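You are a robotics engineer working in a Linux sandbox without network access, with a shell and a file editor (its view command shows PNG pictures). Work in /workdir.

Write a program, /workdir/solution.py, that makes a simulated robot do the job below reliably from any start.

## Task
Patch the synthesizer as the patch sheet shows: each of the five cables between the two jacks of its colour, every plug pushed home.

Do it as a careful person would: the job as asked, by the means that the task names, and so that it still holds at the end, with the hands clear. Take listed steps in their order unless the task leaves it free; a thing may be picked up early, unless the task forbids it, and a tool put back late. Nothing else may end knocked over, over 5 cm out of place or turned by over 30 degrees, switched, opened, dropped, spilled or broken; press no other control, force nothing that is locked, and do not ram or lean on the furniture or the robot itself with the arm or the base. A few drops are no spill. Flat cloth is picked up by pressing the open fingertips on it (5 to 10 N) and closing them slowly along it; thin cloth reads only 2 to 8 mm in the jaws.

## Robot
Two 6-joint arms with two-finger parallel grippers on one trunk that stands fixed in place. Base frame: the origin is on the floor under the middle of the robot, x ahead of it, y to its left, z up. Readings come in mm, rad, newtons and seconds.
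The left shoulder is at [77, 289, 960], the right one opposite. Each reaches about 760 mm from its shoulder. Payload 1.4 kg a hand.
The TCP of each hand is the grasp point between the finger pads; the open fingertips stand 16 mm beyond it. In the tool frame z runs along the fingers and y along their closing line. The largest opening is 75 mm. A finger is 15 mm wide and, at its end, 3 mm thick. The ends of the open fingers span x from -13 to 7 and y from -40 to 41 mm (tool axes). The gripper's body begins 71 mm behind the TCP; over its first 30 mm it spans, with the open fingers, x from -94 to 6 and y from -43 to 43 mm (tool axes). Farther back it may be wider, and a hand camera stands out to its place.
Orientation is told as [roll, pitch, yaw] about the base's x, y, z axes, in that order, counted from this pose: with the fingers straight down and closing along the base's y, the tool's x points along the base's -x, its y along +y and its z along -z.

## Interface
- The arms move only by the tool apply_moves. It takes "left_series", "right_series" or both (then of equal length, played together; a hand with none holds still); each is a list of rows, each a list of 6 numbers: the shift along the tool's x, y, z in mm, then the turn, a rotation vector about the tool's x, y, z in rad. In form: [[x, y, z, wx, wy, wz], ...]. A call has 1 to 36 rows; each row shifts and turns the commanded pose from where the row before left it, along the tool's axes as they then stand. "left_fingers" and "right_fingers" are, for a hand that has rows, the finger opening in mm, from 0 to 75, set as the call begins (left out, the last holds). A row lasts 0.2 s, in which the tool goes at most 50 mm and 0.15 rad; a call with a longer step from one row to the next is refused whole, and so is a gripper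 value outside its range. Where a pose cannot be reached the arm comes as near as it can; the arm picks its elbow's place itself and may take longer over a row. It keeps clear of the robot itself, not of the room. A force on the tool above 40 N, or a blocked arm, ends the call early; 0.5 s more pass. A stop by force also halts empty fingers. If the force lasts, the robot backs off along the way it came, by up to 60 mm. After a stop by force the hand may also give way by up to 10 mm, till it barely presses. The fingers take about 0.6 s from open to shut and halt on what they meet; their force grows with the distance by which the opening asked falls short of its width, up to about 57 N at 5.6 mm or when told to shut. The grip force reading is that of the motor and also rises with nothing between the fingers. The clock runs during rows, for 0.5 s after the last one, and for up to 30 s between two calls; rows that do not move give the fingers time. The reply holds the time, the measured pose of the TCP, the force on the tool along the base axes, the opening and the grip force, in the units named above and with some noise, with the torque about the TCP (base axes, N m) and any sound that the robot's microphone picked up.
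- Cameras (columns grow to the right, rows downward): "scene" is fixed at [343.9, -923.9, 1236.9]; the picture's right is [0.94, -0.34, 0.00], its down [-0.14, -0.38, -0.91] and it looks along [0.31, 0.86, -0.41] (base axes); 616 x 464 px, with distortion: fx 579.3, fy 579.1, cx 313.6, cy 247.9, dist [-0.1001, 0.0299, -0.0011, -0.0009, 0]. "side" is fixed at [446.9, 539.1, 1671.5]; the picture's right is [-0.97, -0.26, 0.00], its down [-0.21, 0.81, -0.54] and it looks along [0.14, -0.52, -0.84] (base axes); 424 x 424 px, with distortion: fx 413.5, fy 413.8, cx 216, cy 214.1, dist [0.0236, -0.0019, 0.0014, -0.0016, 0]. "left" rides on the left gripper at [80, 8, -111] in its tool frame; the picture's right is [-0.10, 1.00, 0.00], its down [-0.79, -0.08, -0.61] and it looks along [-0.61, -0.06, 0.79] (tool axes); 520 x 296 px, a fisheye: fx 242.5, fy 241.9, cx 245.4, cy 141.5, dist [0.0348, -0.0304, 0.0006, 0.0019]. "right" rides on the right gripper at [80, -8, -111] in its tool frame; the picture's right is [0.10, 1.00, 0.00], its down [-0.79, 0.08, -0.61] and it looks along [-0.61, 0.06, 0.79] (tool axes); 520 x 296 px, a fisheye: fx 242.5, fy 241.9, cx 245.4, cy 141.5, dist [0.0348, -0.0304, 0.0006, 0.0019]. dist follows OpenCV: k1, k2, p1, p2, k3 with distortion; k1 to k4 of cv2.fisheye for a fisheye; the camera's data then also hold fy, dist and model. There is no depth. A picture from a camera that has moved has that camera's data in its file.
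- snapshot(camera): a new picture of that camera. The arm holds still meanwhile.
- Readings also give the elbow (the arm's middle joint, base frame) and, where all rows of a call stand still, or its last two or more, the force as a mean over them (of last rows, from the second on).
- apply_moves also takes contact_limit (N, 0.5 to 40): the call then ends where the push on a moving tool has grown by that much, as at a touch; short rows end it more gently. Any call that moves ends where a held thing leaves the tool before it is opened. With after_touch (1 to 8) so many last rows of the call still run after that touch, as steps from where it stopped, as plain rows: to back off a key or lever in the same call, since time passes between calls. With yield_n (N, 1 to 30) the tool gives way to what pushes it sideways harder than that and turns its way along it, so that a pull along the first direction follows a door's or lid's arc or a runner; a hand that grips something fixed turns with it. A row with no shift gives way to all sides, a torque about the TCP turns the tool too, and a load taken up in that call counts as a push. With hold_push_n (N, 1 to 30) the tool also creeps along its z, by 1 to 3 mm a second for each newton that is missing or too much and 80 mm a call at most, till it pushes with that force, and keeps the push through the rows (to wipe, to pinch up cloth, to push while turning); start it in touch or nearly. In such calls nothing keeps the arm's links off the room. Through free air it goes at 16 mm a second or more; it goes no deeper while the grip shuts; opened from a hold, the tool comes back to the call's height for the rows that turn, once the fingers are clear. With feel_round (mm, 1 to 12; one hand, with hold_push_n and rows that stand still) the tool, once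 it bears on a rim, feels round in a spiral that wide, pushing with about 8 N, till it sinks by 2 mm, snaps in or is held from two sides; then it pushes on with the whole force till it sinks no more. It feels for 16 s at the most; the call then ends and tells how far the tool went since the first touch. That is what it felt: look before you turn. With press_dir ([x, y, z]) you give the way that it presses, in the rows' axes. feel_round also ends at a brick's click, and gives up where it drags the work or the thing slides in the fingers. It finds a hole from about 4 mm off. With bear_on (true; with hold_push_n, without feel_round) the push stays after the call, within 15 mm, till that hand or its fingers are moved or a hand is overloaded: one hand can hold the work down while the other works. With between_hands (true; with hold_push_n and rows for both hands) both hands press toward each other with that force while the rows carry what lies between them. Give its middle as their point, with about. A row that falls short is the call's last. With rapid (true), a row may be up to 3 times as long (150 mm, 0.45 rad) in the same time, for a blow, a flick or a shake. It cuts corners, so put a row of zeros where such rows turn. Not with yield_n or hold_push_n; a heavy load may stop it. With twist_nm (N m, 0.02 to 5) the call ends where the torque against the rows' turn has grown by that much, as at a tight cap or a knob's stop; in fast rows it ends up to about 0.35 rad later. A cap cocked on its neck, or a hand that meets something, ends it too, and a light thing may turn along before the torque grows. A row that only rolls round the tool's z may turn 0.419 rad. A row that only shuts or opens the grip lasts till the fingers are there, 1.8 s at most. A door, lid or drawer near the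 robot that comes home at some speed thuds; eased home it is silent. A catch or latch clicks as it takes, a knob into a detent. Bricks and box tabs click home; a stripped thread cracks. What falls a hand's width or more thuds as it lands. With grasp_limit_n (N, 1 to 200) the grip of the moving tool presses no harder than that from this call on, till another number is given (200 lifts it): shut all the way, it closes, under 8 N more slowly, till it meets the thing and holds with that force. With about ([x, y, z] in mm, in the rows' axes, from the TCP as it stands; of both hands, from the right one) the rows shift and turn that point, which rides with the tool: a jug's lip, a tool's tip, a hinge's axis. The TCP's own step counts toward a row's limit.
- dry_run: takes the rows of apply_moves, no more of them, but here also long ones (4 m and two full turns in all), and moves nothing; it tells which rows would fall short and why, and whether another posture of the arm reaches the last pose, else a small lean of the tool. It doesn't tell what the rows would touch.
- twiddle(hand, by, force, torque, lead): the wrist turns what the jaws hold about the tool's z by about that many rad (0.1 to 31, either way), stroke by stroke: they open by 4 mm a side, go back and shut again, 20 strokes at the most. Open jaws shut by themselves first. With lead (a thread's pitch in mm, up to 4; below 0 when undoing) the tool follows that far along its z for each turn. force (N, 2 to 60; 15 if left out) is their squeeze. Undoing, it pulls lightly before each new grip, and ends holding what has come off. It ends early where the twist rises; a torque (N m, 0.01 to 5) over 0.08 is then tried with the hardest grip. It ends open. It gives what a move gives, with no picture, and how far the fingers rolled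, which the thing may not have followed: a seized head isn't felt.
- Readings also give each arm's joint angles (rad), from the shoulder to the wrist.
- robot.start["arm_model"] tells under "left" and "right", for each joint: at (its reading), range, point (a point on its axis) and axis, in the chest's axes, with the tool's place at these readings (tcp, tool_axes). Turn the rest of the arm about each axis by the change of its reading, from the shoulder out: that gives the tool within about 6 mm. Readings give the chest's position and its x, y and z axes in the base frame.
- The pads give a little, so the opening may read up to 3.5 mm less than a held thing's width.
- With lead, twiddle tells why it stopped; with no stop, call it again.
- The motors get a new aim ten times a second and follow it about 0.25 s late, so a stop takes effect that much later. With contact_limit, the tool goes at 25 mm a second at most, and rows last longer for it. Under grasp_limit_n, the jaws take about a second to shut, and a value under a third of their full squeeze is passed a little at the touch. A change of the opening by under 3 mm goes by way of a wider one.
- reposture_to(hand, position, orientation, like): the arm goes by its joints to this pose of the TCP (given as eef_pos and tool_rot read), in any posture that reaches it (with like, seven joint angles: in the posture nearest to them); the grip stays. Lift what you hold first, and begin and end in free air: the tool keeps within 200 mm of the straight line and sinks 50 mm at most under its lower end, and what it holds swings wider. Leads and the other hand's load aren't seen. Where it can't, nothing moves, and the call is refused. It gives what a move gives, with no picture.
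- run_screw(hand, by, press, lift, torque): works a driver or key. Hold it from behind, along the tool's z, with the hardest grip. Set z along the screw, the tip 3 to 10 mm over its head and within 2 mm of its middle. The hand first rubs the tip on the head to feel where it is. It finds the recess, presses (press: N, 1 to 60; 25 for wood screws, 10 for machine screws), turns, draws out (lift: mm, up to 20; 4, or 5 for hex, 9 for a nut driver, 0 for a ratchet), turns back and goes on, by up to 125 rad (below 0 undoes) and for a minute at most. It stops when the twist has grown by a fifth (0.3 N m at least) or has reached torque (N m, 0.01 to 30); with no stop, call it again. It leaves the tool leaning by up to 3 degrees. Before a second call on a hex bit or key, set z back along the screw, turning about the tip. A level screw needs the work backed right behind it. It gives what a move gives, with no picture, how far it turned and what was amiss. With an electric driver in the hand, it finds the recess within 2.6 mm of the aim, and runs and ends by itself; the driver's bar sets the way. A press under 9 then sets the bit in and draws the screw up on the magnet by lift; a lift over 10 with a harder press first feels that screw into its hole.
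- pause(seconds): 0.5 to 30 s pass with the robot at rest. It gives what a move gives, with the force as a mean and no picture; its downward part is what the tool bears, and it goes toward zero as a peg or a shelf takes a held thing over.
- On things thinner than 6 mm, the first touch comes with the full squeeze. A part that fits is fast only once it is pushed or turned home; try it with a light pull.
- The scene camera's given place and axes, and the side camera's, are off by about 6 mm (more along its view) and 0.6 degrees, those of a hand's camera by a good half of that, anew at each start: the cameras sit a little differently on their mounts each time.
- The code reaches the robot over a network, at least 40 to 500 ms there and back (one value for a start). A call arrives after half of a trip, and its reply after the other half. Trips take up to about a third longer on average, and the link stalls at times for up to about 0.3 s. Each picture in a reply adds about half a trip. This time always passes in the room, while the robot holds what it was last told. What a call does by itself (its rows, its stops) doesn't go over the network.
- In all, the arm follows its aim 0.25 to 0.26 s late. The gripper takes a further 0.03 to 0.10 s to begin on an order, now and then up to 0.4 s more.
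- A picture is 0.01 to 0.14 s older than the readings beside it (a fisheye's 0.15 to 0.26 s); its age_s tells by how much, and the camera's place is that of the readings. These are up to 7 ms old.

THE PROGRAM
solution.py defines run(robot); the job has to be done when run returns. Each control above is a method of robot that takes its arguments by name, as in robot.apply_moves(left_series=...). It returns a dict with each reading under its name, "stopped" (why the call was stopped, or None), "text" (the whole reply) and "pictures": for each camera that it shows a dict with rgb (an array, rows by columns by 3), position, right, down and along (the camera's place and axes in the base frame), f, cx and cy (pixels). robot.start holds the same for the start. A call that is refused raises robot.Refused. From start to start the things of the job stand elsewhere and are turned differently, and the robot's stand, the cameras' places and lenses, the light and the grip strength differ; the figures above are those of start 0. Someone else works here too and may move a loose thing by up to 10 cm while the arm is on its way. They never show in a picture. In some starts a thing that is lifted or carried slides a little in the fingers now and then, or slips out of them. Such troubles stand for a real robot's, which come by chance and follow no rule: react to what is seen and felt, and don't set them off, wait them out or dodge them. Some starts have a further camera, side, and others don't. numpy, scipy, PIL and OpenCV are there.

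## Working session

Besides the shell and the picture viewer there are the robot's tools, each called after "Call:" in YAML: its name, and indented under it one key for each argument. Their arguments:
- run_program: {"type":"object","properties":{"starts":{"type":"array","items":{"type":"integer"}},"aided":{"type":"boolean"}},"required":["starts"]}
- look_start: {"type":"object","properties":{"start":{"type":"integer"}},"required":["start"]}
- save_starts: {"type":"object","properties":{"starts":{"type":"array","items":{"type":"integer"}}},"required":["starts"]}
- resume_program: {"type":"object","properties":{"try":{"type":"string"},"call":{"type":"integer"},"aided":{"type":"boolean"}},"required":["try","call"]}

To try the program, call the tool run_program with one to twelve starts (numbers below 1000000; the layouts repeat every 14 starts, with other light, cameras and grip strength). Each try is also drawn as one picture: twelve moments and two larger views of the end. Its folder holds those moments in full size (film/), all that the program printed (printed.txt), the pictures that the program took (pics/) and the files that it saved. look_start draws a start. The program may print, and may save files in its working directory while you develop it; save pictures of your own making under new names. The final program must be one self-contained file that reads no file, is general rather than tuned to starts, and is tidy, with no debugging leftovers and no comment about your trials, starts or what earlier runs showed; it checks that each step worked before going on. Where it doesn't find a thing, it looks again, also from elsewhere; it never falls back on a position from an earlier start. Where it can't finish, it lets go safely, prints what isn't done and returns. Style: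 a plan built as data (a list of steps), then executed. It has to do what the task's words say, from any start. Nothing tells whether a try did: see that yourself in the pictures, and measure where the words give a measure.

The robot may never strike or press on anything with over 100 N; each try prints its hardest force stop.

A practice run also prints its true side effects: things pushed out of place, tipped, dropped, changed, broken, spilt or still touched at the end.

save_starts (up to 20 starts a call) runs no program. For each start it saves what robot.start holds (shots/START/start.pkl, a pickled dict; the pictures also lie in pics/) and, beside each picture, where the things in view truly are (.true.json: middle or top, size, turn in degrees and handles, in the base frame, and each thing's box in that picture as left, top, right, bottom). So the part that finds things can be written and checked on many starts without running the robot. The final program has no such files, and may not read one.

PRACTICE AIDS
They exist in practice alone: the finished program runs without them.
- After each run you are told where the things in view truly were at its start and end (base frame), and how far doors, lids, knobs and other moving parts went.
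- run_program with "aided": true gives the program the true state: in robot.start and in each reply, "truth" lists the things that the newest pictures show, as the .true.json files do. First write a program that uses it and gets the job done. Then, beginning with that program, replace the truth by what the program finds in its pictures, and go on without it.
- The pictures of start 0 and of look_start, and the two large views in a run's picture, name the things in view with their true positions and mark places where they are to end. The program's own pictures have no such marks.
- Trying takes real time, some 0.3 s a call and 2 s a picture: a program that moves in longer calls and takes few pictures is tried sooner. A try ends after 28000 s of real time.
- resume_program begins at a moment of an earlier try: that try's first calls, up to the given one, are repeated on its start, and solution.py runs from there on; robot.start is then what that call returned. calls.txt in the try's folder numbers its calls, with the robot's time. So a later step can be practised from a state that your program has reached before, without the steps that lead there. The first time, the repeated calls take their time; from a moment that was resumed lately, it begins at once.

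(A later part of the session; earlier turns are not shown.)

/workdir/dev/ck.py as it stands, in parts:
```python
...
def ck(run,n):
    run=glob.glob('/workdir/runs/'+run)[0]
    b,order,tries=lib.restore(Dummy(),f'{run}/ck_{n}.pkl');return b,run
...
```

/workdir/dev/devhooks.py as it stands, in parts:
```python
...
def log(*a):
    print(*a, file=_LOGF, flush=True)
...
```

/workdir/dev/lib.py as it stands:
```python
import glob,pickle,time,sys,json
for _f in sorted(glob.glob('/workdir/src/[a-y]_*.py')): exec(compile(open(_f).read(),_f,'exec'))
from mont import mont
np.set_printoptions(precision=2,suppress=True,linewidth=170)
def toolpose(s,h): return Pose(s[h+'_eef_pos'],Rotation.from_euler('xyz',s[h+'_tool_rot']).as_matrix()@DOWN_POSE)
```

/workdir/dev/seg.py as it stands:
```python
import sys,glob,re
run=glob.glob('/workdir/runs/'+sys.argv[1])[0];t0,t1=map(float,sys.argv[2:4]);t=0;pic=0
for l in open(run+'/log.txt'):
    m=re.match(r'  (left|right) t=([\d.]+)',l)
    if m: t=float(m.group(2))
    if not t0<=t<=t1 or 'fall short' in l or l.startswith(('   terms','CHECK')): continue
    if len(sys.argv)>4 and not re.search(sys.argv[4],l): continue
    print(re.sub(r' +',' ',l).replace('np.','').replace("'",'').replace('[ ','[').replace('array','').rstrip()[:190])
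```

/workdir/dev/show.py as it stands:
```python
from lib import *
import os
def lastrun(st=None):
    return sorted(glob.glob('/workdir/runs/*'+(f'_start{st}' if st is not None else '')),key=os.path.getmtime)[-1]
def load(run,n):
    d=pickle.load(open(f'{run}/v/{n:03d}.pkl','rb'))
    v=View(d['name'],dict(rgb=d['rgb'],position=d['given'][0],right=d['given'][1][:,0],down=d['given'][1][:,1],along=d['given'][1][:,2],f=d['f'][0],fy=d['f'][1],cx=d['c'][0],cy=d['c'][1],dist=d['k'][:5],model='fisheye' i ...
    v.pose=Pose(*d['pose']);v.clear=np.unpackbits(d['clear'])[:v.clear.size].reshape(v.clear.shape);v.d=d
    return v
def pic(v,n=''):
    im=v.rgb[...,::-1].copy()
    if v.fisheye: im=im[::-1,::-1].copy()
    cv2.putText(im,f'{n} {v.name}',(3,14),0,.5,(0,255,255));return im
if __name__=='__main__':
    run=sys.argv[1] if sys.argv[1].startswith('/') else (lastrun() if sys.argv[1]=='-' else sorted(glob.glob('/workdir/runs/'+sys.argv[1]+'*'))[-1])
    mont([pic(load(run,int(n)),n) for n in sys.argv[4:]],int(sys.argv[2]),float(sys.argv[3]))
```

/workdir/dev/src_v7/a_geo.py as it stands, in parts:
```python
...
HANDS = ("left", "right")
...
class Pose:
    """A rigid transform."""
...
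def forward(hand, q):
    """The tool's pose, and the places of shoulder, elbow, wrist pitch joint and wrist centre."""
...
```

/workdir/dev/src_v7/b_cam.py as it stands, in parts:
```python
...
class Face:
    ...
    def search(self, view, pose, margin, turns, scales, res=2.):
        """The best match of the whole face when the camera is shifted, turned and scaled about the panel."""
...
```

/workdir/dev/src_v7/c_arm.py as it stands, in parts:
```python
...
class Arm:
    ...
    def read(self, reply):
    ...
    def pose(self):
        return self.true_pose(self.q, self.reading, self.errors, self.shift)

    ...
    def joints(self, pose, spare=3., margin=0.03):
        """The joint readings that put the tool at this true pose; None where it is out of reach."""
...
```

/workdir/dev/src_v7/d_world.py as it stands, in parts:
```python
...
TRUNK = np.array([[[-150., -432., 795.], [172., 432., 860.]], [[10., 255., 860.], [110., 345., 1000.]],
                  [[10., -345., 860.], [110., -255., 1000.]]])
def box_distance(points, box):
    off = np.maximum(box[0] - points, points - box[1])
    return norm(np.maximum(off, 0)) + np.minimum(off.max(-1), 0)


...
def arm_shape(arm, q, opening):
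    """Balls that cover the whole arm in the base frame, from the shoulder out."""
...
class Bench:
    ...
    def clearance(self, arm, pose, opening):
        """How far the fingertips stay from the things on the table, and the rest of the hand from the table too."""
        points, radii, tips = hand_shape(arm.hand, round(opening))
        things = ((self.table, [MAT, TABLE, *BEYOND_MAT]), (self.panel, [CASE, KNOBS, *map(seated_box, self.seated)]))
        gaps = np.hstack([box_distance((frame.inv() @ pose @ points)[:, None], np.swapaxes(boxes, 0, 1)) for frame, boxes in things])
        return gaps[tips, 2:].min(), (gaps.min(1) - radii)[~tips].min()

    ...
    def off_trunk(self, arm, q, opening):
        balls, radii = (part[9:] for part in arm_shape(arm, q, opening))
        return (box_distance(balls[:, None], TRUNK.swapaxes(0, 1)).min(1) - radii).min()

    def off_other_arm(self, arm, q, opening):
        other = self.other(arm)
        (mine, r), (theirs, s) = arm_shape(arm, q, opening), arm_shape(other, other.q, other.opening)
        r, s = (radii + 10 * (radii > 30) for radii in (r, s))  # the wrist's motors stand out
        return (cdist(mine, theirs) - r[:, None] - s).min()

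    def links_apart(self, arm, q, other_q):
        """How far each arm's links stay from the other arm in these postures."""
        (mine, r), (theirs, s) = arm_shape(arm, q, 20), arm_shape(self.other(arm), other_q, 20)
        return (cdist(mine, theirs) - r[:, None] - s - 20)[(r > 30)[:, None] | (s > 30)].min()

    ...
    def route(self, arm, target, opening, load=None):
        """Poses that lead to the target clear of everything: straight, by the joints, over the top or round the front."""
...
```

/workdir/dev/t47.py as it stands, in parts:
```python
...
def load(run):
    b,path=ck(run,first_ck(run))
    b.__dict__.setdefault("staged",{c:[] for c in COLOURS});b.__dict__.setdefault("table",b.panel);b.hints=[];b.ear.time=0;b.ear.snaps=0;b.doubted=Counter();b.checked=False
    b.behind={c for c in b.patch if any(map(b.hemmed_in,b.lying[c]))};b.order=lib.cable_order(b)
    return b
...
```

```bash
cd /workdir; cat src/e_upright.py; cat src/e_sight.py
```

```text
# ---------------------------------------------------------------- measuring an upright plug

class Outline:
    """A picture's part round an upright plug, redrawn to scale with the plug's axis along its columns."""

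    RES, HALF = 0.25, 40.
    GRIP_RADIUS, SHAFT_RADIUS = 5.2, 1.5

    def __init__(self, view, colour, frame, expected):
        """The plug's expected pose, and all later ones, are given in this frame."""
        self.view, self.eye, centre = view, frame.inv() @ view.pose.p, expected @ [0, 0, PIN + 4]
        self.distance, self.along = norm(centre - self.eye), unit(centre - self.eye)
        self.across = unit(np.cross(self.along, expected.R[:, 2]))
        self.up = np.cross(self.across, self.along)
        steps = np.arange(-self.HALF, self.HALF, self.RES)
        points = frame @ (centre + steps[None, :, None] * self.across + steps[:, None, None] * self.up)
        u, v = np.moveaxis(view.project(points).astype(np.float32), -1, 0)
        rgb = cv2.remap(view.rgb.astype(np.float32), u, v, cv2.INTER_CUBIC, borderMode=cv2.BORDER_REPLICATE)
        rgb = cv2.GaussianBlur(2 * rgb - rgb.mean(-1, keepdims=True), (0, 0), .55 * self.distance / view.f[0] / self.RES)
        slopes = [norm(np.gradient(rgb, self.RES, axis=axis)) for axis in (1, 0)]
        self.maps = np.dstack([cv2.remap(view.colour(colour), u, v, cv2.INTER_LINEAR)]
                              + [slope / (slope + 25) for slope in slopes]).astype(np.float32)

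    def flat(self, points):
        way = points - self.eye
        return np.stack([way @ self.across, way @ self.up], -1) * (self.distance / (way @ self.along))[:, None]

    def terms(self, tips, backs):
        """For each of these plugs, how well the picture shows its colour, its sides, its lower edge and its pin."""
        base = self.flat(tips + PIN * backs)
        up = self.flat(tips + (PIN + 1) * backs) - base
        across = unit(up) @ [[0, -1], [1, 0]]
        bulge = abs(self.along @ backs.mean(0)) / np.sqrt(1 - (self.along @ backs.mean(0)) ** 2)

        def read(r, s):
            r, s = np.broadcast_arrays(r, s)
            places = base[:, None] + r.reshape(-1, 1) * across[:, None] + s.reshape(-1, 1) * up[:, None]
            places = ((places + self.HALF) / self.RES).astype(np.float32)
            return np.moveaxis(cv2.remap(self.maps, places[..., 0], places[..., 1], cv2.INTER_LINEAR), -1, 0)

        radius, sides, heights = self.GRIP_RADIUS, np.array([[-1], [1]]), np.arange(1.5, 22, 2.)
        bounded = np.maximum(read(sides * (radius - 2.2), heights)[0] - read(sides * (radius + 2.2), heights)[0], 0)
        flanks = 2 * (read(sides * radius, heights)[1] * np.minimum(1.5 * bounded, 1)).mean(1)
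        r = np.linspace(-4, 4, 7)
        rim = -bulge * np.sqrt(radius ** 2 - r ** 2)
        bounded = np.maximum(read(r, rim + 2.2)[0] - read(r, rim - 2.2)[0], 0)
        bottom = (read(r, rim)[2] * np.minimum(1.5 * bounded, 1)).mean(1)
        shaft = np.linspace(1 - PIN, rim.min() - 1.5, 7)
        pin = read(sides * self.SHAFT_RADIUS, shaft)[1].reshape(len(tips), 2, -1)
        colour = read(np.linspace(-3, 3, 4)[:, None], np.arange(1, 8, 2.))[0].mean(1) - read(r, rim - 3.5)[0].mean(1) / 2
        return np.array([colour, flanks, bottom, np.sqrt(pin[:, 0] * pin[:, 1]).mean(1)])

    def score(self, tips, backs):
        return np.array([.6, 1., .7, .7]) @ self.terms(tips, backs)


def fit_upright(outlines, pose, pivot, spread):
    """The plug's pose that fits the outlines best, and for each whether it shows the plug there.

    The plug is shifted along and turned about the axes of its expected pose by about spread, round a
    point that lies pivot up its axis.
    """
    rng = np.random.default_rng(0)

    def plugs(z):
        shift, tilt = z[:, :3] * spread[:3], z[:, 3:] * spread[3:]
        backs = unit(np.c_[tilt, np.ones(len(z))])
        return pose @ (shift + pivot * (UP - backs)), backs @ pose.R.T

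    z = 1.2 * rng.normal(size=(6000, 5))
    for kept in (200, 100, 60, 40, 30, 20, 20, 20):
        value = sum(outline.score(*plugs(z)) for outline in outlines) - .025 * (z * z).sum(1)
        best = z[np.argsort(-value)[:kept]]
        z = np.vstack([best, np.repeat(best, 1000 // kept, 0) + rng.multivariate_normal(
            np.zeros(5), .5 * np.cov(best.T), 1000 // kept * kept)])
    tip, back = plugs(best.mean(0)[None])
    across = unit(np.cross(back[0], pose.R[:, 0]))
    found = Pose(tip[0], np.array([np.cross(across, back[0]), across, back[0]]).T)
    terms = [outline.terms(tip, back)[:, 0] for outline in outlines]
    log("   terms", *np.round(100 * np.array(terms)))  # DEV
    return found, [colour > .2 and flanks + bottom > .3 for colour, flanks, bottom, _ in terms]

# ---------------------------------------------------------------- seeing plugs

# The coloured parts of a plug along its axis: from, to, radius.
SECTIONS = ((PIN, PIN + BODY, PLUG_RADIUS), (PIN + BODY, PLUG_LENGTH, 3.1), (PLUG_LENGTH, PLUG_LENGTH + 7, CABLE_RADIUS))
FARTHEST_LOOK = 460.
REACH = np.array([[-300., -640., -200.], [268., 640., 400.]])  # where plugs are looked for (table frame)


class Plug:
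    """The middle of a plug's body and the direction from there to its cable."""

    def __init__(self, middle, back):
        self.middle, self.back = np.array(middle, float), unit(back)
        self.tip = self.at(0)

    def at(self, distance):
        return self.middle + (distance - MIDDLE) * self.back

    def lowest(self):
        rim = PLUG_RADIUS * np.hypot(*self.back[:2])
        return min(self.tip[2] - PIN_RADIUS / 2, self.at(PIN)[2] - rim, self.at(PIN + BODY)[2] - rim)


def outside_plug(eye, rays, middles, backs, sections=SECTIONS):
    """By how much each ray misses each of these plugs (plugs by rays); below 0 where it hits."""
    tips = middles - MIDDLE * backs - eye
    cos = backs @ rays.T
    sin = np.sqrt(np.maximum(1 - cos * cos, 1e-6))
    across = abs(np.cross(backs, tips) @ rays.T) / sin
    along = (cos * (tips @ rays.T) - (backs * tips).sum(1)[:, None]) / sin
    misses = []
    for start, end, radius in sections:
        bulge = abs(cos) * np.sqrt(np.maximum(radius ** 2 - across ** 2, 0))
        misses.append(np.maximum(across - radius, np.maximum(start * sin - along, along - end * sin) - bulge))
    return np.min(misses, 0)


class Window:
    """The pixels of a picture round a place, with how much each one tells about a plug of one colour."""

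    def __init__(self, view, colour, panel, place, radius=42.):
        self.eye, self.doubt = view.pose.p, np.hypot(view.doubt, view.spread * norm(place - panel.p))
        distance = norm(place - self.eye)
        self.pixel = distance / view.f[0]
        centre, half = view.project(place), radius / self.pixel * 1.2
        stride = max(1, int(.9 / self.pixel))
        u, v = np.meshgrid(*[np.arange(max(0, int(c - half)), min(n, int(c + half)), stride)
                             for c, n in zip(centre, view.size)])
        u, v = u.ravel(), v.ravel()
        self.rays = view.rays(np.stack([u, v], -1))
        self.value = view.colour(colour)[v, u]
        others = cv2.dilate((view.cable_pixels() > (view.colour(colour) > .2)).astype(np.uint8), np.ones((3, 3)))
        hidden = (view.clear[v, u] == 0) | (others[v, u] > 0) | screened(panel, self.eye, self.eye + distance * self.rays)
        self.weight = np.where(hidden, self.value > .5, 1.) * (self.rays @ unit(place - self.eye) > distance / np.hypot(distance, radius))
        self.shift = np.zeros(3)

    def cover(self, middles, backs, softness, pixels=np.s_[:]):
        miss = outside_plug(self.eye + self.shift, self.rays[pixels], middles, backs)
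        return 1 / (1 + np.exp(np.clip(miss / max(softness, .4 * self.pixel), -30, 30)))

    def near(self, plug, reach):
        miss = outside_plug(self.eye + self.shift, self.rays, plug.middle[None], plug.back[None])[0]
        return np.flatnonzero((miss < reach) & (self.weight > 0))

    def agreement(self, plug):
        """The share of the plug's body that is in sight, how much of that has the colour, and how much round it."""
        arguments = (self.eye + self.shift, self.rays, plug.middle[None], plug.back[None])
        body, whole = outside_plug(*arguments, SECTIONS[:1])[0], outside_plug(*arguments)[0]
        inner = (body < -self.pixel / 2) & (self.weight > 0)
        rim = (whole > 1.2 * self.pixel) & (body < 3 + 1.2 * self.pixel) & (self.weight > 0)
        stem = (whole < -self.pixel / 4) & (body > 2) & (self.weight > 0)
        in_sight = inner.sum() / max((body < -self.pixel / 2).sum(), 1)
        return np.array([in_sight] + [(self.value[part].sum() + 2 * usual) / (part.sum() + 2)
                                      for part, usual in ((inner, .5), (rim, .2), (stem, .7))])


def fit_plug(windows, plug, prior, softness=(2., 2., 1.2, 1.2, .6, .6, 0, 0, 0, 0)):
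    """Move a plug till its outline matches all windows. prior(plug) gives further misfits, in sigmas."""
    steps, count = np.vstack([np.zeros(6), np.diag([.05] * 3 + [.003] * 3)]), len(windows)
    for window in windows:
        window.shift = np.zeros(3)
    for soft in softness:
        variants = [Plug(plug.middle + s[:3], plug.back + s[3:]) for s in steps]
        middles, backs = np.array([p.middle for p in variants]), np.array([p.back for p in variants])
        info, pull = np.diag([.01] * 3 + [4.] * 3 + [0.] * 3 * count), np.zeros(6 + 3 * count)

        def add(misfits, columns, signs):
            J = ((misfits[1:] - misfits[0]) / steps[1:].sum(1)[:, None])[signs[0]] * signs[1][:, None]
            info[np.ix_(columns, columns)] += J @ J.T
            pull[columns] -= J @ misfits[0]

        add(np.array([prior(p) for p in variants]), np.arange(6), (np.arange(6), np.ones(6)))
        for i, window in enumerate(windows):
            pixels, own = window.near(plug, 4 * max(soft, window.pixel)), 6 + 3 * i + np.arange(3)
            add(window.cover(middles, backs, soft, pixels) - window.value[pixels], np.r_[:6, own],
                (np.r_[:6, :3], np.r_[np.ones(6), -np.ones(3)]))
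            info[own, own] += window.doubt ** -2
            pull[own] -= window.shift / window.doubt ** 2
        step = np.linalg.solve(info, pull)
        step /= max(1, norm(step[:3]) / 4, norm(step[3:6]) / .25)
        plug = Plug(plug.middle + step[:3], plug.back + step[3:6])
        for i, window in enumerate(windows):
            window.shift = window.shift + step[6 + 3 * i:9 + 3 * i]
    plug.spread = np.linalg.inv(info)[:3, :3]
    return plug


def plug_evidence(windows, plug):
    """How well the windows bear a plug out: about 1 for each that shows it, below 0 for each that denies it."""
    total = 0.
    for window in windows:
        in_sight, inner, rim, stem = window.agreement(plug)
        strain = max(norm(window.shift) / window.doubt - 2, 0)
        total += min(1.5 * in_sight, 1) * min(1.35 / window.pixel, 1) ** 2 * max(1 - 3 * (1 - inner) - 1.5 * rim - .8 * (1 - stem) - .3 * strain, -1)
    return total


def sphere_directions(count):
    z = np.linspace(-1, 1, count)
    turn = 2.39996 * np.arange(count)
    return np.stack([np.sqrt(1 - z * z) * np.cos(turn), np.sqrt(1 - z * z) * np.sin(turn), z], -1)


class Sight(Bench):
    """Finds plugs and cables in pictures."""

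    def from_above(self, points):
        return (self.panel.inv() @ points)[..., :2]

    def ground(self, point):
        """The height of what is under a point: the panel, the mat or the table."""
        if box_distance(self.from_above(point), CASE[:, :2]) < 0:
            return self.panel.p[2]
        return self.panel.p[2] + (MAT if box_distance((self.table.inv() @ point)[:2], MAT[:, :2]) < 5 else TABLE)[1, 2]

    def flat(self, plug):
        """How far a plug is from lying flat on the ground, in sigmas."""
        return np.array([(plug.middle[2] - PLUG_RADIUS - self.ground(plug.middle)) / .3, plug.back[2] / .005])

    def resting(self, plug):
        """A plug most likely touches the ground, and most likely lies flat; it is not sunk into the table."""
        height, slope = (plug.lowest() - self.ground(plug.middle)) / 1.2, plug.back[2] / .06
        over_table = (self.table.inv() @ plug.middle)[0] > TABLE[0, 0] + 15
        sunk = over_table * min(plug.lowest() - self.panel.p[2] - TABLE[1, 2], 0) / .7
        return np.array([height / (1 + (height / 2) ** 2) ** .4, slope / (1 + (slope / 1.5) ** 2) ** .45, sunk])

    def thick_places(self, views, colour, top):
        """Places at which the pictures show this colour as thick as a plug's body."""
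        widths = [cv2.distanceTransform((v.colour(colour) > .45).astype(np.uint8), cv2.DIST_L2, 5) for v in views]
        widest = [cv2.dilate(w, np.ones((5, 5))) for w in widths]
        heights, found = self.mat + np.r_[PLUG_RADIUS, -60:top:3], []
        for view, width in zip(views, widths):
            ridge = cv2.GaussianBlur(width, (0, 0), 1.5)
            for pixel in np.argwhere((ridge == cv2.dilate(ridge, np.ones((7, 7)))) & (width > 1.3))[:, ::-1]:
                points = view.on_level(np.tile(pixel, (len(heights), 1)), heights)
                local = self.table.inv() @ points
                score = .4 * (heights == heights[0]) - .002 * abs(heights - self.mat)
                for other, wide in zip(views, widest):
                    pixel_size = norm(points - other.pose.p) / other.f[0]
                    radius = (other.sample(wide, other.project(points)) - .5) * pixel_size
                    match = np.maximum(1 - (np.maximum(5.8 - radius, .8 * (radius - 5.8)) / (1.8 + pixel_size)) ** 2, -1)
                    counts = self.in_sight(other, points) & (norm(points - other.pose.p) < FARTHEST_LOOK) | (other is view)
                    score += np.where(counts, match, np.maximum(match, 0))
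                score[(box_distance(self.panel.inv() @ points, CASE) < 0) | (box_distance(local, REACH) > 0)
                      | ((local[:, 0] > CASE[0, 0]) & (heights < self.mat - 8))] = -9
                found += [(score.max(), points[score.argmax()]), (score[0], points[0])]
        places = []
        for score, point in sorted(found, key=lambda f: -f[0]):
            if score > .6 and all(norm(point - p) > 12 for p in places):
                places.append(point)
        return places

    def plug_at(self, views, colour, place):
        """The plug that fits the pictures best about this place, with the evidence for it."""
        windows = [Window(view, colour, self.panel, place) for view in views if norm(view.pose.p - place) < FARTHEST_LOOK]
        windows = [window for window in windows if window.weight.any()]
        backs = np.vstack([sphere_directions(140)[42:], [heading(a) for a in rad(np.arange(0, 360, 15))]])
        misfit = np.zeros(len(backs))
        for window in windows:
            pixels = np.flatnonzero(window.weight)[::3]
            cover = window.cover(np.tile(place, (len(backs), 1)), backs, 1.5, pixels)
            misfit += ((cover - window.value[pixels]) ** 2).sum(1) * window.pixel ** 2
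        back, level, fits = backs[misfit.argmin()], backs[-24:][misfit[-24:].argmin()], []
        starts = [(level, self.flat), (-level, self.flat), (back, self.resting), (back * [-1, -1, 1], self.resting)]
        for start, prior in starts + [(-back, self.resting)] * int(back[2] > .3):
            plug = fit_plug(windows, Plug(place, start), prior)
            evidence = plug_evidence(windows, plug)
            fits.append((evidence + .2 * (prior == self.flat), evidence, plug))
        return max(fits, key=lambda fit: fit[0])[1:]

    def loose_plugs(self, views, colour, top=130.):
        """The plugs of this colour that the pictures show outside the jacks, the surest first."""
        taken = [self.panel @ (jack_place(jack) + [0, 0, BODY / 2]) for jack in self.seated]
        found = []

        def try_at(place):
            if any(norm(place - p) < 14 for p in taken + [plug.middle for _, plug in found]):
                return None
            evidence, plug = self.plug_at(views, colour, place)
            log(f"    {colour} at {self.panel.inv() @ plug.middle} heading {np.degrees(azimuth(plug.back)):.0f} rise {np.degrees(np.arcsin(plug.back[2])):.0f} evidence {evidence:.2f}")  # DEV
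            found.extend([(evidence, plug)] * int(evidence > .5))
            return plug

        places = self.thick_places(views, colour, top)[:8]
        for place, plug in [(place, try_at(place)) for place in places]:
            if plug and len(found) + list(self.seated.values()).count(colour) < 2 and place[2] < self.mat + 10:
                for side in (-15, 15):  # two plugs side by side show as one
                    try_at(plug.middle + side * np.cross(plug.back, UP))
        plugs = []
        for evidence, plug in sorted(found, key=lambda f: -f[0]):
            plug.evidence = evidence
            if all(norm(plug.middle - p) > 11 for p in taken + [other.middle for other in plugs]):
                plugs.append(plug)
        return plugs[:2 - list(self.seated.values()).count(colour)]

    def clutter(self, views, plug):
        """Points round a plug at which the pictures show other plugs and cables."""
        steps = np.arange(-48., 49, 3)
        grid = np.array(list(itertools.product(steps, steps, (2, 6, 10, 15, 21, 28))))
        grid = (grid + [*plug.middle[:2], self.ground(plug.middle)]).reshape(len(steps), -1, 3)
        shown, denied = 0, False
        for view in views:
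            own = outside_plug(view.pose.p, unit(grid - view.pose.p).reshape(-1, 3), plug.middle[None], plug.back[None]) < 2.5
            seen = self.in_sight(view, grid) & ~own.reshape(grid.shape[:2])
            coloured = view.sample(cv2.dilate(view.cable_pixels(), np.ones((3, 3))), view.project(grid)) > 0
            shown, denied = shown + (seen & coloured), denied | (seen & ~coloured)
        return grid[(shown > 1) & ~denied]

    def cable_at(self, jack, views):
        """The points of cables that lie on the panel round a jack, as two or more pictures agree; from the jack's middle."""
        grid = plane_grid((-14, 14), (-14, 14), 1., CABLE_RADIUS).reshape(-1, 3)
        pixels, found = [view.project(self.panel @ (jack_place(jack) + grid)) for view in views], np.zeros(len(grid), bool)
        seen = np.array([view.sample(view.clear, places) > 0 for view, places in zip(views, pixels)])
        for colour in COLOURS:
            shown = np.array([view.sample(view.colour(colour), places) > .4 for view, places in zip(views, pixels)])
            found |= ((shown & seen).sum(0) > 1) & (shown | ~seen).all(0)
        return (grid[found & (norm(grid) < 14)] * [1, 1, 0]) @ self.panel.R.T

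    def cable_on_mat(self, views, colour, least):
        """Points along a cable where at least so many pictures show it on the mat, and its direction at each."""
        grid = self.table @ plane_grid(*MAT.T[:2], 1.5, CABLE_RADIUS - PANEL_HEIGHT)
        shown, denied = np.zeros(grid.shape[:2]), np.zeros(grid.shape[:2])
        for view in views:
            seen = self.in_sight(view, grid) & (norm(grid - view.pose.p) < 450)
            value = view.sample(view.colour(colour), view.project(grid)) * seen
            shown += cv2.dilate(value, np.ones((3, 3))) > .35
            denied += cv2.erode(seen.astype(np.uint8), np.ones((7, 7))) * (cv2.dilate(value, np.ones((7, 7))) < .2)
        cloud, points, tangents = grid[(shown >= least) & (shown > 2 * denied)], [], []
        for point in cloud[::3]:
            if all(norm(point - other) > 8 for other in points[-60:]):
                near = cloud[norm(cloud - point) < 9]
                if len(near) > 10:
                    spreads, axes = np.linalg.eigh(np.cov(near.T))
                    if spreads[2] > 2 * spreads[1]:
                        points.append(point + axes[:, 1] * ((near.mean(0) - point) @ axes[:, 1]))
                        tangents.append(axes[:, 2])
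        return np.reshape(points, (-1, 3)), np.reshape(tangents, (-1, 3))
```

```bash
cd /workdir; cp -r src dev/src_v8; cat dev/hid.py | head -50; cat dev/ed.py; cat dev/ck.py; grep -h "mouth turn" runs/026_*/log.txt | awk '{printf "%.1f\n",$NF}' | sort -n | uniq -c | tr '\n' ';'; echo; python dev/seg.py 026_start1020 1290 1330 | cut -c1-220
```

```text
from ck import *
import re
rows=[]
for run in sorted(glob.glob('/workdir/runs/026*')):
    colour=None;terms=None
    for l in open(run+'/log.txt'):
        m=re.match(r'=+ a (\w+) plug',l)
        if m: colour=m.group(1)
        m=re.match(r'\[pic (\d+)',l)
        if m: n=int(m.group(1))
        if l.startswith('   terms'): terms=l.strip().split('] [')[-1]
        m=re.match(r'hold \[(.*?)\] was \[(.*?)\] lean ([\d.-]+)',l)
        if m:
            new,was=(np.array(m.group(i).split(),float) for i in (1,2))
            v=load(run,n);tool=Pose(*v.d['arms'][HANDS[v.name=='left']]['pose'])
            tip=tool@was;across=unit(np.cross(tip-v.pose.p,UP))
            pts=np.array([tip+s*UP+r*across for s in np.arange(10,27,2) for r in np.arange(-6,7,2)])
            others=np.max([v.colour(c) for c in COLOURS if c!=colour],0)
            f=(v.sample(others,v.project(pts))>.4).mean();own=(v.sample(v.colour(colour),v.project(pts))>.4).mean()
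            rows.append((f,own,norm(new-was),run[-4:],n,colour,terms))
print(len(rows))
for r in sorted(rows,reverse=True)[:60]: print('%.2f own %.2f dev %.1f'%r[:3],*r[3:])
print('big dev')
for r in sorted(rows,key=lambda r:-r[2])[:45]: print('%.2f own %.2f dev %.1f'%r[:3],*r[3:])
W='/workdir/src/'
def sub(f,a,b):
    s=open(W+f).read(); assert s.count(a)==1,(f,s.count(a),a); open(W+f,'w').write(s.replace(a,b))
def swap(f,start,end,new):
    s=open(W+f).read(); i=s.index(start); j=s.index(end,i+1) if end else len(s); open(W+f,'w').write(s[:i]+new+s[j:])
from show import *
import lib
os.makedirs('/tmp/mock',exist_ok=True);_cwd=os.getcwd();os.chdir('/tmp/mock')
exec(open('/workdir/dev/devhooks.py').read()+open('/workdir/dev/truth.py').read(),lib.__dict__)
os.chdir(_cwd)
lib.log=lambda *a:print('  ',*a)
np.set_printoptions(precision=1,suppress=True,linewidth=170)
class Dummy:
    Refused=RuntimeError
    def dry_run(s,**k): return dict(text='')
def ck(run,n):
    run=glob.glob('/workdir/runs/'+run)[0]
    b,order,tries=lib.restore(Dummy(),f'{run}/ck_{n}.pkl');return b,run
def plug_in_panel(b,p,head,rise):
    return Plug(b.panel@p,b.panel.R@(heading(rad(head))*np.cos(rad(rise))+UP*np.sin(rad(rise))))
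      4 0.9;      4 1.0;     13 1.1;     17 1.2;     29 1.3;     28 1.4;     10 1.5;      6 1.6;      1 1.7;      1 1.8;      2 1.9;      2 2.0;      4 2.1;      1 2.2;      1 2.3;      3 2.4;      2 2.5;      1 2.7;      2 3.2;      3 3.5;      1 4.2;      1 4.4;      1 4.7;      1 5.2;
 left t=1291.7 rows=9 at=[409.8 -46.7 836.3] err=[0.9 2.2 10.1] F=[-1.4 -2.7 10.1] w=10.2 {} g=54.2
enter tip [-0.3 1.9 -4.2] [-1.4 -2.7 10.1]
 left t=1296.7 rows=21 at=[410.2 -46.8 836.4] err=[1.3 2.1 10.2] F=[-2.5 1.4 5.7] w=10.2 {} g=54.3
enter tip [0. 2. -4.1] [-2.5 1.4 5.7]
 left t=1301.8 rows=21 at=[410.3 -46.7 836.3] err=[1.4 2.2 10.1] F=[-0.6 -0.9 7.6] w=10.5 {} g=54.0
enter tip [-0.1 1.9 -4.2] [-0.6 -0.9 7.6]
 left t=1306.8 rows=21 at=[410.3 -46.5 836.2] err=[1.4 2.4 10. ] F=[0.4 -3.2 9.4] w=10.5 {} g=54.2
enter tip [0.2 2.3 -4.3] [0.4 -3.2 9.4]
 left t=1308.6 rows=5 at=[408.4 -46.7 848.5] err=[-1.9 -0.1 0.4] F=[0.9 -0.2 -0.6] w=10.5 {} g=54.2
mouth turn -7.499999999999999 1.5339036121352811
 left t=1310.6 rows=5 at=[409.4 -47.1 857. ] err=[-1.4 0.3 0.4] F=[0.3 -0.2 -2.1] w=10.5 {} g=53.9
 right t=1315.9 rows=19 at=[471.8 -254. 937.8] err=[-1.2 -0.3 0.8] F=[-0.1 0.1 1. ] w=0.0 {} g=37.9
[pic 89 right]
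look right (27, ([-0.3, -1. , -0.8, -0. , -0. , -0.1]))
hold [29.4 0.8 32.2] was [26.4 0.8 34.9] lean 52.7 side -0.5 [True_] from [-208.7 -202. 167.6]
 TEXT [the right forearm leant on something, up to 10 N]
 right t=1326.5 rows=26 at=[201.1 -106. 897.9] err=[-0.9 -1.5 0.8] F=[-0.5 0.6 0.2] w=0.0 {} g=38.2
[pic 90 right]
look right (21, ([-0.5, 1.9, 1. , 0.3, 0.3, 0.6]))
hold [29.6 0.5 28.7] was [29.4 0.8 32.2] lean 60.8 side 0.4 [True_, True_] from [-247.5 302.2 121.6]
```

```bash
cd /workdir; python - <<'E'
import glob,re
for f in sorted(glob.glob('runs/026_*/log.txt')):
    L=open(f).read().splitlines()
    for i,l in enumerate(L):
        if l.startswith('set down off by'):
            prev=L[i-1]; nxt=L[i+1] if i+1<len(L) else ''
            if 'grasp_limit_n\': 10' not in nxt: continue
            v=[float(x) for x in re.findall(r'-?\d+\.?\d*',l.split('by')[1])]
            F=re.search(r'F=\[(.*?)\]',prev); w=re.search(r'w=([\d.]+)',nxt)
            t=re.search(r't=([\d.]+)',prev)
            ok=7<float(w.group(1))<14
            if not ok or v[2]>3: print(f[5:18],t and t.group(1),v[:3],F and F.group(1),w.group(1),'' if ok else 'FAIL')
E
```

```text
026_start1009 724.2 [0.1, 1.3, 6.5] -3.7  9.3 22.  6.0 FAIL
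026_start1009 769.2 [1.5, -0.4, 6.2] -1.6  8.1 18.7 6.8 FAIL
026_start1009 813.3 [-0.1, 1.1, 6.2] -3.9  9.5 23.5 6.0 FAIL
026_start1009 857.2 [-0.8, 0.9, 6.5] -4.2  9.1 22.3 8.0 
026_start1009 898.8 [-0.7, 0.8, 5.9] -3.7 10.2 24.5 8.4 
026_start1009 1205.1 [-3.3, 0.5, 4.0] -1.4  6.2 15.7 5.6 FAIL
026_start1009 1245.2 [-1.2, 1.5, 3.7] -2.   6.9 17.3 2.4 FAIL
026_start1009 1285.5 [-1.5, 1.5, 3.1] -2.5  7.8 18.3 7.2 
026_start1009 1327.5 [-0.8, 1.5, 3.6] -2.3  8.2 18.4 8.0 
026_start1009 1503.7 [-0.9, 1.7, 4.6] -2.8  8.  19.5 6.4 FAIL
026_start1009 1548.2 [-1.6, 1.3, 4.5] -1.8  8.1 19.1 7.6 
026_start1009 1592.2 [-1.7, 0.9, 4.2] -4.   7.4 19.1 7.2 
026_start1009 1632.3 [-1.5, 1.6, 4.6] -2.8  7.2 19.2 8.0 
026_start1009 1672.5 [-0.9, 1.1, 4.5] -3.9  6.4 19.5 2.8 FAIL
026_start1009 1712.9 [-0.6, 1.7, 4.5] -4.3  8.3 20.3 8.4 
026_start1009 1753.2 [-1.8, 1.0, 5.5] -3.1  9.  20.3 8.4 
026_start1009 1793.9 [-0.6, 1.3, 6.1] -4.4  9.3 23.8 3.2 FAIL
026_start1009 1833.7 [0.5, 0.0, 6.3] -4.   9.3 23.8 6.8 FAIL
026_start1009 1877.7 [-0.4, 0.6, 6.1] -4.   9.5 23.2 8.4 
026_start1009 1918.5 [-1.5, 1.2, 6.2] -4.4  9.3 21.7 8.4 
026_start1009 1957.3 [-1.9, 0.8, 6.3] -2.8 10.  24.5 0.0 FAIL
026_start1009 2000.0 [-0.8, 1.0, 6.8] -4.2 10.5 23.8 8.4 
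026_start1012 1095.0 [2.1, -2.1, 3.2]  0.  -0.1  0.9 0.0 FAIL
026_start1012 1392.3 [-1.5, -0.0, 2.2] -0.8  1.8 -0.1 0.0 FAIL
026_start1012 1443.5 [-0.8, 0.1, 1.9] -0.8  1.2  0.4 0.0 FAIL
026_start1012 1495.9 [-0.3, -0.6, 1.3] -2.2  0.3  0.6 0.0 FAIL
026_start1012 1548.1 [-1.1, 1.0, 1.6] -1.   0.8  1.6 0.0 FAIL
026_start1012 1600.0 [-0.3, -0.3, 0.8] -0.7  1.5  1.  0.0 FAIL
026_start1016 137.9 [0.4, -0.4, 3.5]  0.9 -0.4 10.1 11.5 
026_start1016 476.8 [2.0, -0.7, 3.4]  6.1 -1.9 13.6 11.2 
026_start1016 724.2 [-0.7, 2.7, 3.2]  0.8  4.9 10.1 11.2 
026_start1016 945.0 [0.6, -3.1, 4.0] -0.9 -5.7 12.9 11.2 
026_start1016 1548.9 [3.1, -1.1, 3.4]  5.6 -0.4 12.8 11.2 
026_start1017 846.4 [2.3, 0.9, 3.8] -1.6 -0.8  2.4 12.6 
026_start1017 949.3 [1.3, 1.0, 9.0] -1.  -1.1  7.3 0.0 FAIL
026_start1017 996.4 [-2.5, -1.3, 5.7] -8.   8.  13.9 6.5 FAIL
026_start1017 1286.0 [1.6, 1.1, 4.0] -0.1  0.2  7.2 12.2 
026_start1017 1412.6 [0.6, 0.0, 6.1] -0.8 -1.5  0.5 0.0 FAIL
026_start1017 1465.8 [1.7, 0.7, 4.6] 0.7 0.5 2.7 11.2 
026_start1019 524.3 [-1.5, 4.8, 3.4]  1.8  4.9 11.7 11.0 
026_start1021 709.9 [-0.8, 1.5, 4.5] 0.2 2.2 8.5 10.8 
026_start1030 1372.2 [-11.9, -7.9, -16.9] -10.3  -7.2   7.2 0.0 FAIL
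026_start1034 1449.2 [4.9, -2.4, 8.5] -3.7  2.   9.7 0.0 FAIL
026_start1034 2051.9 [-3.5, 0.2, -1.3] -0.4  0.9  0.9 0.0 FAIL
026_start1034 2136.4 [-2.4, 0.2, -0.3] -1.8  0.6  0.9 0.0 FAIL
```

```bash
cd /workdir/dev; grep -h "TEXT" ../runs/02[0-6]_*/log.txt | sed 's/[0-9.]\+/N/g' | sort | uniq -c | sort -rn | head; grep -l "leant" ../runs/*/log.txt; grep CHECKPOINT ../runs/026_start1020/log.txt | tr '\n' ';' | cut -c1-400; cat > _t.py <<'E'
from ck import *
import re
run='026_start1020'
n=sorted(int(f.split('_')[-1][:-4]) for f in glob.glob('/workdir/runs/'+run+'/ck_*'))[5]
b,r=ck(run,n)
for k in (89,90):
    v=load(r,k);arm=b.arms['right'];pose=Pose(*v.d['arms']['right']['pose'])
    q=arm.joints(pose);print(k,pose.p,np.degrees(q),b.off_trunk(arm,q,0),forward('right',q)[1], b.clearance(arm,pose,0))
    balls,radii=arm_shape(arm,q,0)
    d=box_distance(balls[:,None],TRUNK.swapaxes(0,1))-radii[:,None]
    print(d[:18].round())
E
python _t.py
```

```text
    255    TEXT ['heard: snap']
     13    TEXT ['stopped in row N (right hand): the held thing left the tool; the commanded pose is now the measured one']
     11    TEXT ['heard: pop']
     10    TEXT ["right hand out of reach, approached as far as the arm can: row N (row N: the arm can't take that pose from this posture; short by N mm and N rad)"]
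      8    TEXT ['right hand would fall short: row N (row N: the arm would meet the other arm; short by N mm and N rad; no clear posture reaches the last pose from here; it does with the tool turned by [N, N, N] rad about the base axes)']
      8    TEXT ['right hand would fall short: row N (row N: the arm would meet the other arm; short by N mm and N rad; another posture of the arm reaches the last pose)']
      5    TEXT ['left hand would fall short: row N (row N: the arm would meet the other arm; short by N mm and N rad; no clear posture reaches the last pose from here; it does with the tool turned by [-N, -N, -N] rad about the base axes)']
      5    TEXT ["right hand would fall short: row N, N, N, N, N, N, N, N, N, N (row N: the arm would meet the robot's body; short by N mm and N rad; another posture of the arm reaches the last pose)"]
      5    TEXT ["left hand would fall short: row N (row N: the arm would meet the robot's body; short by N mm and N rad; another posture of the arm reaches the last pose)"]
      4    TEXT ['stopped in row N (right hand): the force on the tool passed its limit at N N (the readings are from after the stop); the commanded pose is now the measured one']
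../runs/011_start2/log.txt
../runs/015_start11/log.txt
../runs/017_start17/log.txt
../runs/017_start26/log.txt
../runs/026_start1020/log.txt
CHECKPOINT 60 0;CHECKPOINT 60 1;CHECKPOINT 118 2;CHECKPOINT 178 3;CHECKPOINT 228 4;CHECKPOINT 300 5;CHECKPOINT 332 6;CHECKPOINT 399 7;CHECKPOINT 484 8;CHECKPOINT 535 9;CHECKPOINT 588 10;CHECKPOINT 604 11;CHECKPOINT 707 12;CHECKPOINT 718 13;CHECKPOINT 726 14;CHECKPOINT 734 15;CHECKPOINT 742 16;CHECKPOINT 750 17;CHECKPOINT 758 18;CHECKPOINT 766 19;CHECKPOINT 774 20;CHECKPOINT 782 21;CHECKPOINT 790 2
89 [ 471.8 -254.   937.8] [ -5.   25.6  86.   61.8  43.  -83.4] 257.07673150680534 [[  79.9 -301.7  960. ]
 [ 193.5 -311.6 1198.1]
 [ 442.5 -333.3 1163.8]
 [ 451.  -334.1 1090.3]] (np.float64(113.52767334262285), np.float64(166.93173253154032))
[[ 58. 515. -72.]
 [105. 517. -35.]
 [153. 522.  16.]
 [200. 533.  68.]
 [248. 547. 121.]
 [296. 566. 174.]
 [296. 566. 174.]
 [297. 578. 194.]
 [306. 594. 222.]
 [321. 613. 257.]
 [343. 636. 296.]
 [371. 662. 338.]
 [371. 662. 338.]
 [361. 659. 333.]
 [351. 657. 328.]
 [341. 655. 324.]
 [332. 653. 320.]
 [324. 652. 317.]]
90 [ 201.1 -106.   897.9] [ 78.3   0.7 127.1  61.3 -45.4 108.6] 35.56785404054628 [[  64.1 -280.4  960. ]
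 [  64.7 -277.5 1224. ]
 [ 111.4  -51.8 1121.3]
 [ 109.   -63.3 1048.3]] (np.float64(140.94640742671604), np.float64(170.34725623558674))
[[ 58. 493. -67.]
 [111. 493. -29.]
 [163. 497.  23.]
 [216. 505.  76.]
 [268. 519. 128.]
 [321. 537. 181.]
 [321. 537. 181.]
 [300. 487. 161.]
 [279. 438. 151.]
 [258. 389. 153.]
 [237. 339. 167.]
 [217. 290. 191.]
 [217. 290. 191.]
 [202. 288. 181.]
 [188. 287. 172.]
 [173. 286. 163.]
 [159. 286. 156.]
 [144. 287. 149.]]
```

```bash
cd /workdir; for r in 011_start2 015_start11 017_start17 017_start26; do echo == $r; grep -B4 -A2 "leant" runs/$r/log.txt | cut -c1-200; done; ls runs/026_start1020; grep -i -A8 "side eff" runs/026_start1020/*.txt | head -30
```

```text
== 011_start2
   TEXT ['stops so far: 6, the hardest at 86 N']
  right t=1230.8 rows=22 at=[ 390.8 -150.   849.4] err=[ 5.4 -3.9 -0.9] F=[-1.8 -0.2  0.3] w=0.0 {} None
[pic 160 right]
look right (22, array([-4.5, -1.2,  0.8, -0.3, -0.6,  1.3]))
   TEXT ['the left forearm leant on something, up to 7 N', 'stops so far: 6, the hardest at 86 N']
  right t=1239.8 rows=44 at=[458.1  34.6 985.5] err=[-19.5 -60.7  94.4] F=[-2.5 -5.  -1.1] w=0.0 {} None
   TEXT ['the left forearm leant on something, up to 40 N', 'hardest press of base, trunk or arm so far: 39 N', 'stops so far: 7, the hardest at 86 N', 'stopped in row 6 (right hand): the force on the
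  right t=1241.3 rows=44 at=[456.5  26.4 987.6] err=[-20.9 -69.   95.5] F=[ 2.2 -0.8  7.4] w=0.0 {} stopped in row 6 (right hand): the force on the tool passed its limit at 47 N (the readings are from
TROUBLE the right arm was stopped: stopped in row 6 (right hand): the force on the tool passed its limit at 47 N (the readings are from after the stop) (hand on the other arm); the commanded pose is n
   TEXT ['the left forearm leant on something, up to 8 N', 'hardest press of base, trunk or arm so far: 39 N', 'stops so far: 7, the hardest at 86 N']
  left t=1242.3 rows=2 at=[466.7 -21.5 831.4] err=[ -3.6   6.8 -14.4] F=[ 0.3 -1.3 -2. ] w=10.2 {} None
   TEXT ['the left forearm leant on something, up to 6 N', 'hardest press of base, trunk or arm so far: 39 N', 'stops so far: 7, the hardest at 86 N']
  left t=1244.1 rows=5 at=[466.8 -21.3 831.6] err=[ -3.4   7.  -14.3] F=[ 0.2 -0.2 -2. ] w=28.2 {'left_fingers': 28.0} None
   TEXT ['the left forearm leant on something, up to 6 N', 'hardest press of base, trunk or arm so far: 39 N', 'stops so far: 7, the hardest at 86 N']
  left t=1245.5 rows=4 at=[445.9 -15.6 844. ] err=[ -0.9   6.  -10.7] F=[ 1.6 -1.4 -1.9] w=28.2 {} None
   TEXT ['right hand out of reach, approached as far as the arm can: row 1 (row 1: the arm would meet the other arm; short by 4.0 mm and 0.0 rad)', 'hardest press of base, trunk or arm so far: 39 N', 
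== 015_start11
push 11 tip [ -1.6  -2.  -12.6] [-3.4  1.6 11. ] 
   TEXT ['heard: snap']
  right t=496.7 rows=4 at=[ 461.6 -221.3  810.8] err=[28.1  7.4 40.6] F=[-2.8  1.5 14.6] w=10.5 {} 
push 14 tip [ -2.6  -2.1 -17.1] [-2.8  1.5 14.6] heard: snap
   TEXT ['the right forearm leant on something, up to 4 N']
  right t=498.7 rows=5 at=[ 463.8 -220.7  814.7] err=[ 0.1 -1.3  0.5] F=[-8.2  0.7  5.6] w=10.5 {} 
  right t=501.7 rows=5 at=[ 463.6 -219.9  815.3] err=[-0.1 -0.4  1. ] F=[-0.7  0.4  0.5] w=19.6 {'right_fingers': 20.0} 
== 017_start17
push 17 tip [ -5.3   2.7 -19.3] [ 0.5 -0.8 14.2] 1
  left t=1230.1 rows=5 at=[511.2  73.3 822.6] err=[0.3 1.4 1.8] F=[-2.3  0.7 -0.4] w=10.5 {} 
  left t=1232.2 rows=5 at=[512.   73.2 823.4] err=[1.2 1.3 2.6] F=[ 0.1 -0.1  0.6] w=20.6 {'left_fingers': 20.0} 
  left t=1234.3 rows=4 at=[493.3  74.7 840.4] err=[2.1 0.3 2.4] F=[ 1.5 -1.1 -0.8] w=20.6 {} 
   TEXT ['the left forearm leant on something, up to 8 N']
  left t=1236.7 rows=5 at=[475.4  82.3 891.7] err=[-4.9  6.9 -9.7] F=[ 0.9  1.6 -3.3] w=20.6 {} 
CHECKPOINT 658 10
========= a yellow plug into IN jack 1
   TEXT ['the left forearm leant on something, up to 6 N']
  right t=1242.2 rows=17 at=[ 319.2 -460.8  988.7] err=[-0.7 -0.7  0.6] F=[-1.9  1.8 -1.1] w=0.0 {} 
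  left t=1246.8 rows=15 at=[477.6 217.2 861.5] err=[0.2 1.7 3.4] F=[-2.5  1.1 -0.4] w=0.0 {'left_fingers': 0.0} 
== 017_start26
brushing route 40
  right t=893.4 rows=46 at=[ 468.5 -123.7  936. ] err=[-39.9  29.2  68.1] F=[-0.5  0.3  0.1] w=10.4 {} 
  right t=896.0 rows=46 at=[ 512.1 -150.   868.3] err=[ 1.2  1.8 -0.4] F=[-0.5 -0.2  0.6] w=10.4 {} 
  right t=897.9 rows=7 at=[ 513.7 -151.2  844.1] err=[ 2.8  0.6 -0.6] F=[-0.4 -0.2  1.6] w=10.4 {} 
   TEXT ['the left forearm leant on something, up to 15 N']
  left t=903.7 rows=23 at=[ 337.5 -144.1  899.7] err=[-1.8  1.7  3.1] F=[-0.2  0.2 -0.2] w=0.0 {} 
[pic 105 left]
calls.txt
ck_118.pkl
ck_178.pkl
ck_228.pkl
ck_300.pkl
ck_332.pkl
ck_399.pkl
ck_484.pkl
ck_535.pkl
ck_588.pkl
ck_60.pkl
ck_604.pkl
ck_707.pkl
ck_718.pkl
ck_726.pkl
ck_734.pkl
ck_742.pkl
ck_750.pkl
ck_758.pkl
ck_766.pkl
ck_774.pkl
ck_782.pkl
ck_790.pkl
ck_798.pkl
ck_806.pkl
ck_814.pkl
ck_822.pkl
ck_830.pkl
ck_838.pkl
ck_846.pkl
ck_854.pkl
ck_862.pkl
ck_870.pkl
ck_878.pkl
ck_886.pkl
ck_894.pkl
ck_902.pkl
ck_910.pkl
film
film.png
log.txt
pics
printed.txt
solution.py
v
```

```bash
cd /workdir; grep -n "89\b\|90\b" runs/026_start1020/log.txt | grep pic; grep -n "t=13[12]" runs/026_start1020/calls.txt | head; sed -n 1,5p runs/026_start1020/calls.txt; cd dev; cat > _t.py <<'E'
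from ck import *
run='026_start1020'
b,r=ck(run,604)
for k in (89,90):
    v=load(r,k)
    for h in HANDS:
        arm=b.arms[h];pose=Pose(*v.d['arms'][h]['pose']);arm.q=arm.joints(pose);arm.opening=10
        print(k,h,pose.p,np.degrees(arm.q),forward(h,arm.q)[1].tolist())
    arm=b.arms['right'];print(b.off_other_arm(arm,arm.q,0),b.links_apart(arm,arm.q,b.arms['left'].q))
    if k==89:
        arm.command=arm.reading=forward('right',arm.q)[0]; start=arm.q
v=load(r,90);target=Pose(*v.d['arms']['right']['pose'])
arm.q=start;b.holder=b.arms['left']
path=b.route(arm,target,0)
for p in path:
    q=arm.joints(p);print(p.p,np.degrees(q).round(),round(b.off_other_arm(arm,q,0)),round(b.links_apart(arm,q,b.arms['left'].q)),round(b.off_trunk(arm,q,0)))
E
python _t.py
```

```text
926:[pic 89 right]
932:[pic 90 right]
1 0.8 s reposture_to
2 1.7 s reposture_to
3 2.0 s snapshot
4 2.2 s snapshot
5 5.6 s dry_run
89 left [409.4 -47.1 857. ] [-53.6  57.2  51.4  74.3  43.5 -92.4] [[71.87417235048687, 283.90639782426155, 960.0], [203.65320861174249, 105.30031715676142, 1102.9340881338287], [352.86786253770003, -96.9370437466606, 1081.4856171259512], [350.63550092388107, -93.911423209519, 1007.5812046596419]]
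89 right [ 471.8 -254.   937.8] [ -5.   25.8  85.9  61.9  43.  -83.5] [[79.92300543208867, -301.75324115653416, 960.0], [194.3072509451731, -311.8191505182635, 1197.7202596480238], [443.2030971440608, -333.72219334650276, 1163.1353719106903], [451.4393560762702, -334.44699102750747, 1089.598723176041]]
103.94603000345825 89.25299161646109
90 left [409.4 -47.1 857. ] [-53.6  57.2  51.4  74.3  43.5 -92.4] [[71.87417235048687, 283.90639782426155, 960.0], [203.65320861174249, 105.30031715676142, 1102.9340881338287], [352.86786253770003, -96.9370437466606, 1081.4856171259512], [350.63550092388107, -93.911423209519, 1007.5812046596419]]
90 right [ 201.1 -106.   897.9] [ 78.2   0.7 127.3  61.3 -45.4 108.4] [[64.09914400412418, -280.4245812705461, 960.0], [64.7485093621407, -277.3235438884035, 1223.9809877468192], [111.89216431576409, -52.189519510246555, 1120.4573340974762], [109.45509315937676, -63.82772697789308, 1047.4189003032147]]
37.0259610054262 25.62446494687498
[ 450.6 -275.2  955.3] [ -9.  20.  90.  65.  43. -89.] 109 93 247
[ 429.4 -296.4  972.8] [-13.  16.  92.  69.  43. -94.] 118 102 239
[ 408.2 -317.6  990.3] [ -17.   12.   93.   75.   44. -101.] 132 118 234
[ 386.9 -338.8 1007.8] [ -23.    9.   93.   81.   44. -108.] 152 139 224
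[ 375.1 -325.5 1002.2] [-21.   1. 102.  72.  44. -97.] 135 121 205
[ 363.3 -312.2  996.6] [-19.  -6. 111.  63.  44. -86.] 118 103 183
[ 351.5 -298.9  991.1] [-17. -14. 119.  54.  42. -74.] 101 87 164
[ 339.6 -285.6  985.5] [-13. -21. 126.  46.  39. -61.] 86 71 147
[ 327.8 -272.4  979.9] [ -9. -28. 133.  40.  34. -49.] 71 56 117
[ 316.  -259.1  974.3] [ -3. -34. 138.  35.  28. -37.] 58 42 89
[ 304.2 -245.8  968.7] [  4. -40. 142.  31.  19. -26.] 45 29 65
[ 292.4 -232.5  963.2] [ 13. -44. 145.  30.   9. -14.] 34 18 44
[ 280.5 -219.2  957.6] [ 24. -47. 147.  29.  -3.  -2.] 25 9 25
[ 268.7 -205.9  952. ] [ 35. -47. 148.  30. -15.  10.] 18 3 7
[ 256.9 -192.6  946.4] [ 46. -45. 148.  32. -27.  23.] 13 -1 7
[ 245.1 -179.3  940.8] [ 56. -40. 146.  36. -36.  38.] 12 -1 33
[ 233.3 -166.1  935.3] [ 64. -33. 144.  42. -42.  54.] 14 2 62
[ 221.4 -152.8  929.7] [ 70. -25. 140.  48. -46.  70.] 19 7 71
[ 209.6 -139.5  924.1] [ 75. -17. 136.  55. -47.  86.] 27 15 62
[ 197.8 -126.2  918.5] [ 79.  -9. 131.  62. -47. 100.] 36 24 50
[ 186.  -112.9  912.9] [ 82.  -2. 126.  68. -45. 113.] 47 35 38
[ 201.1 -106.   897.9] [ 78.   1. 127.  61. -45. 108.] 37 26 36
```

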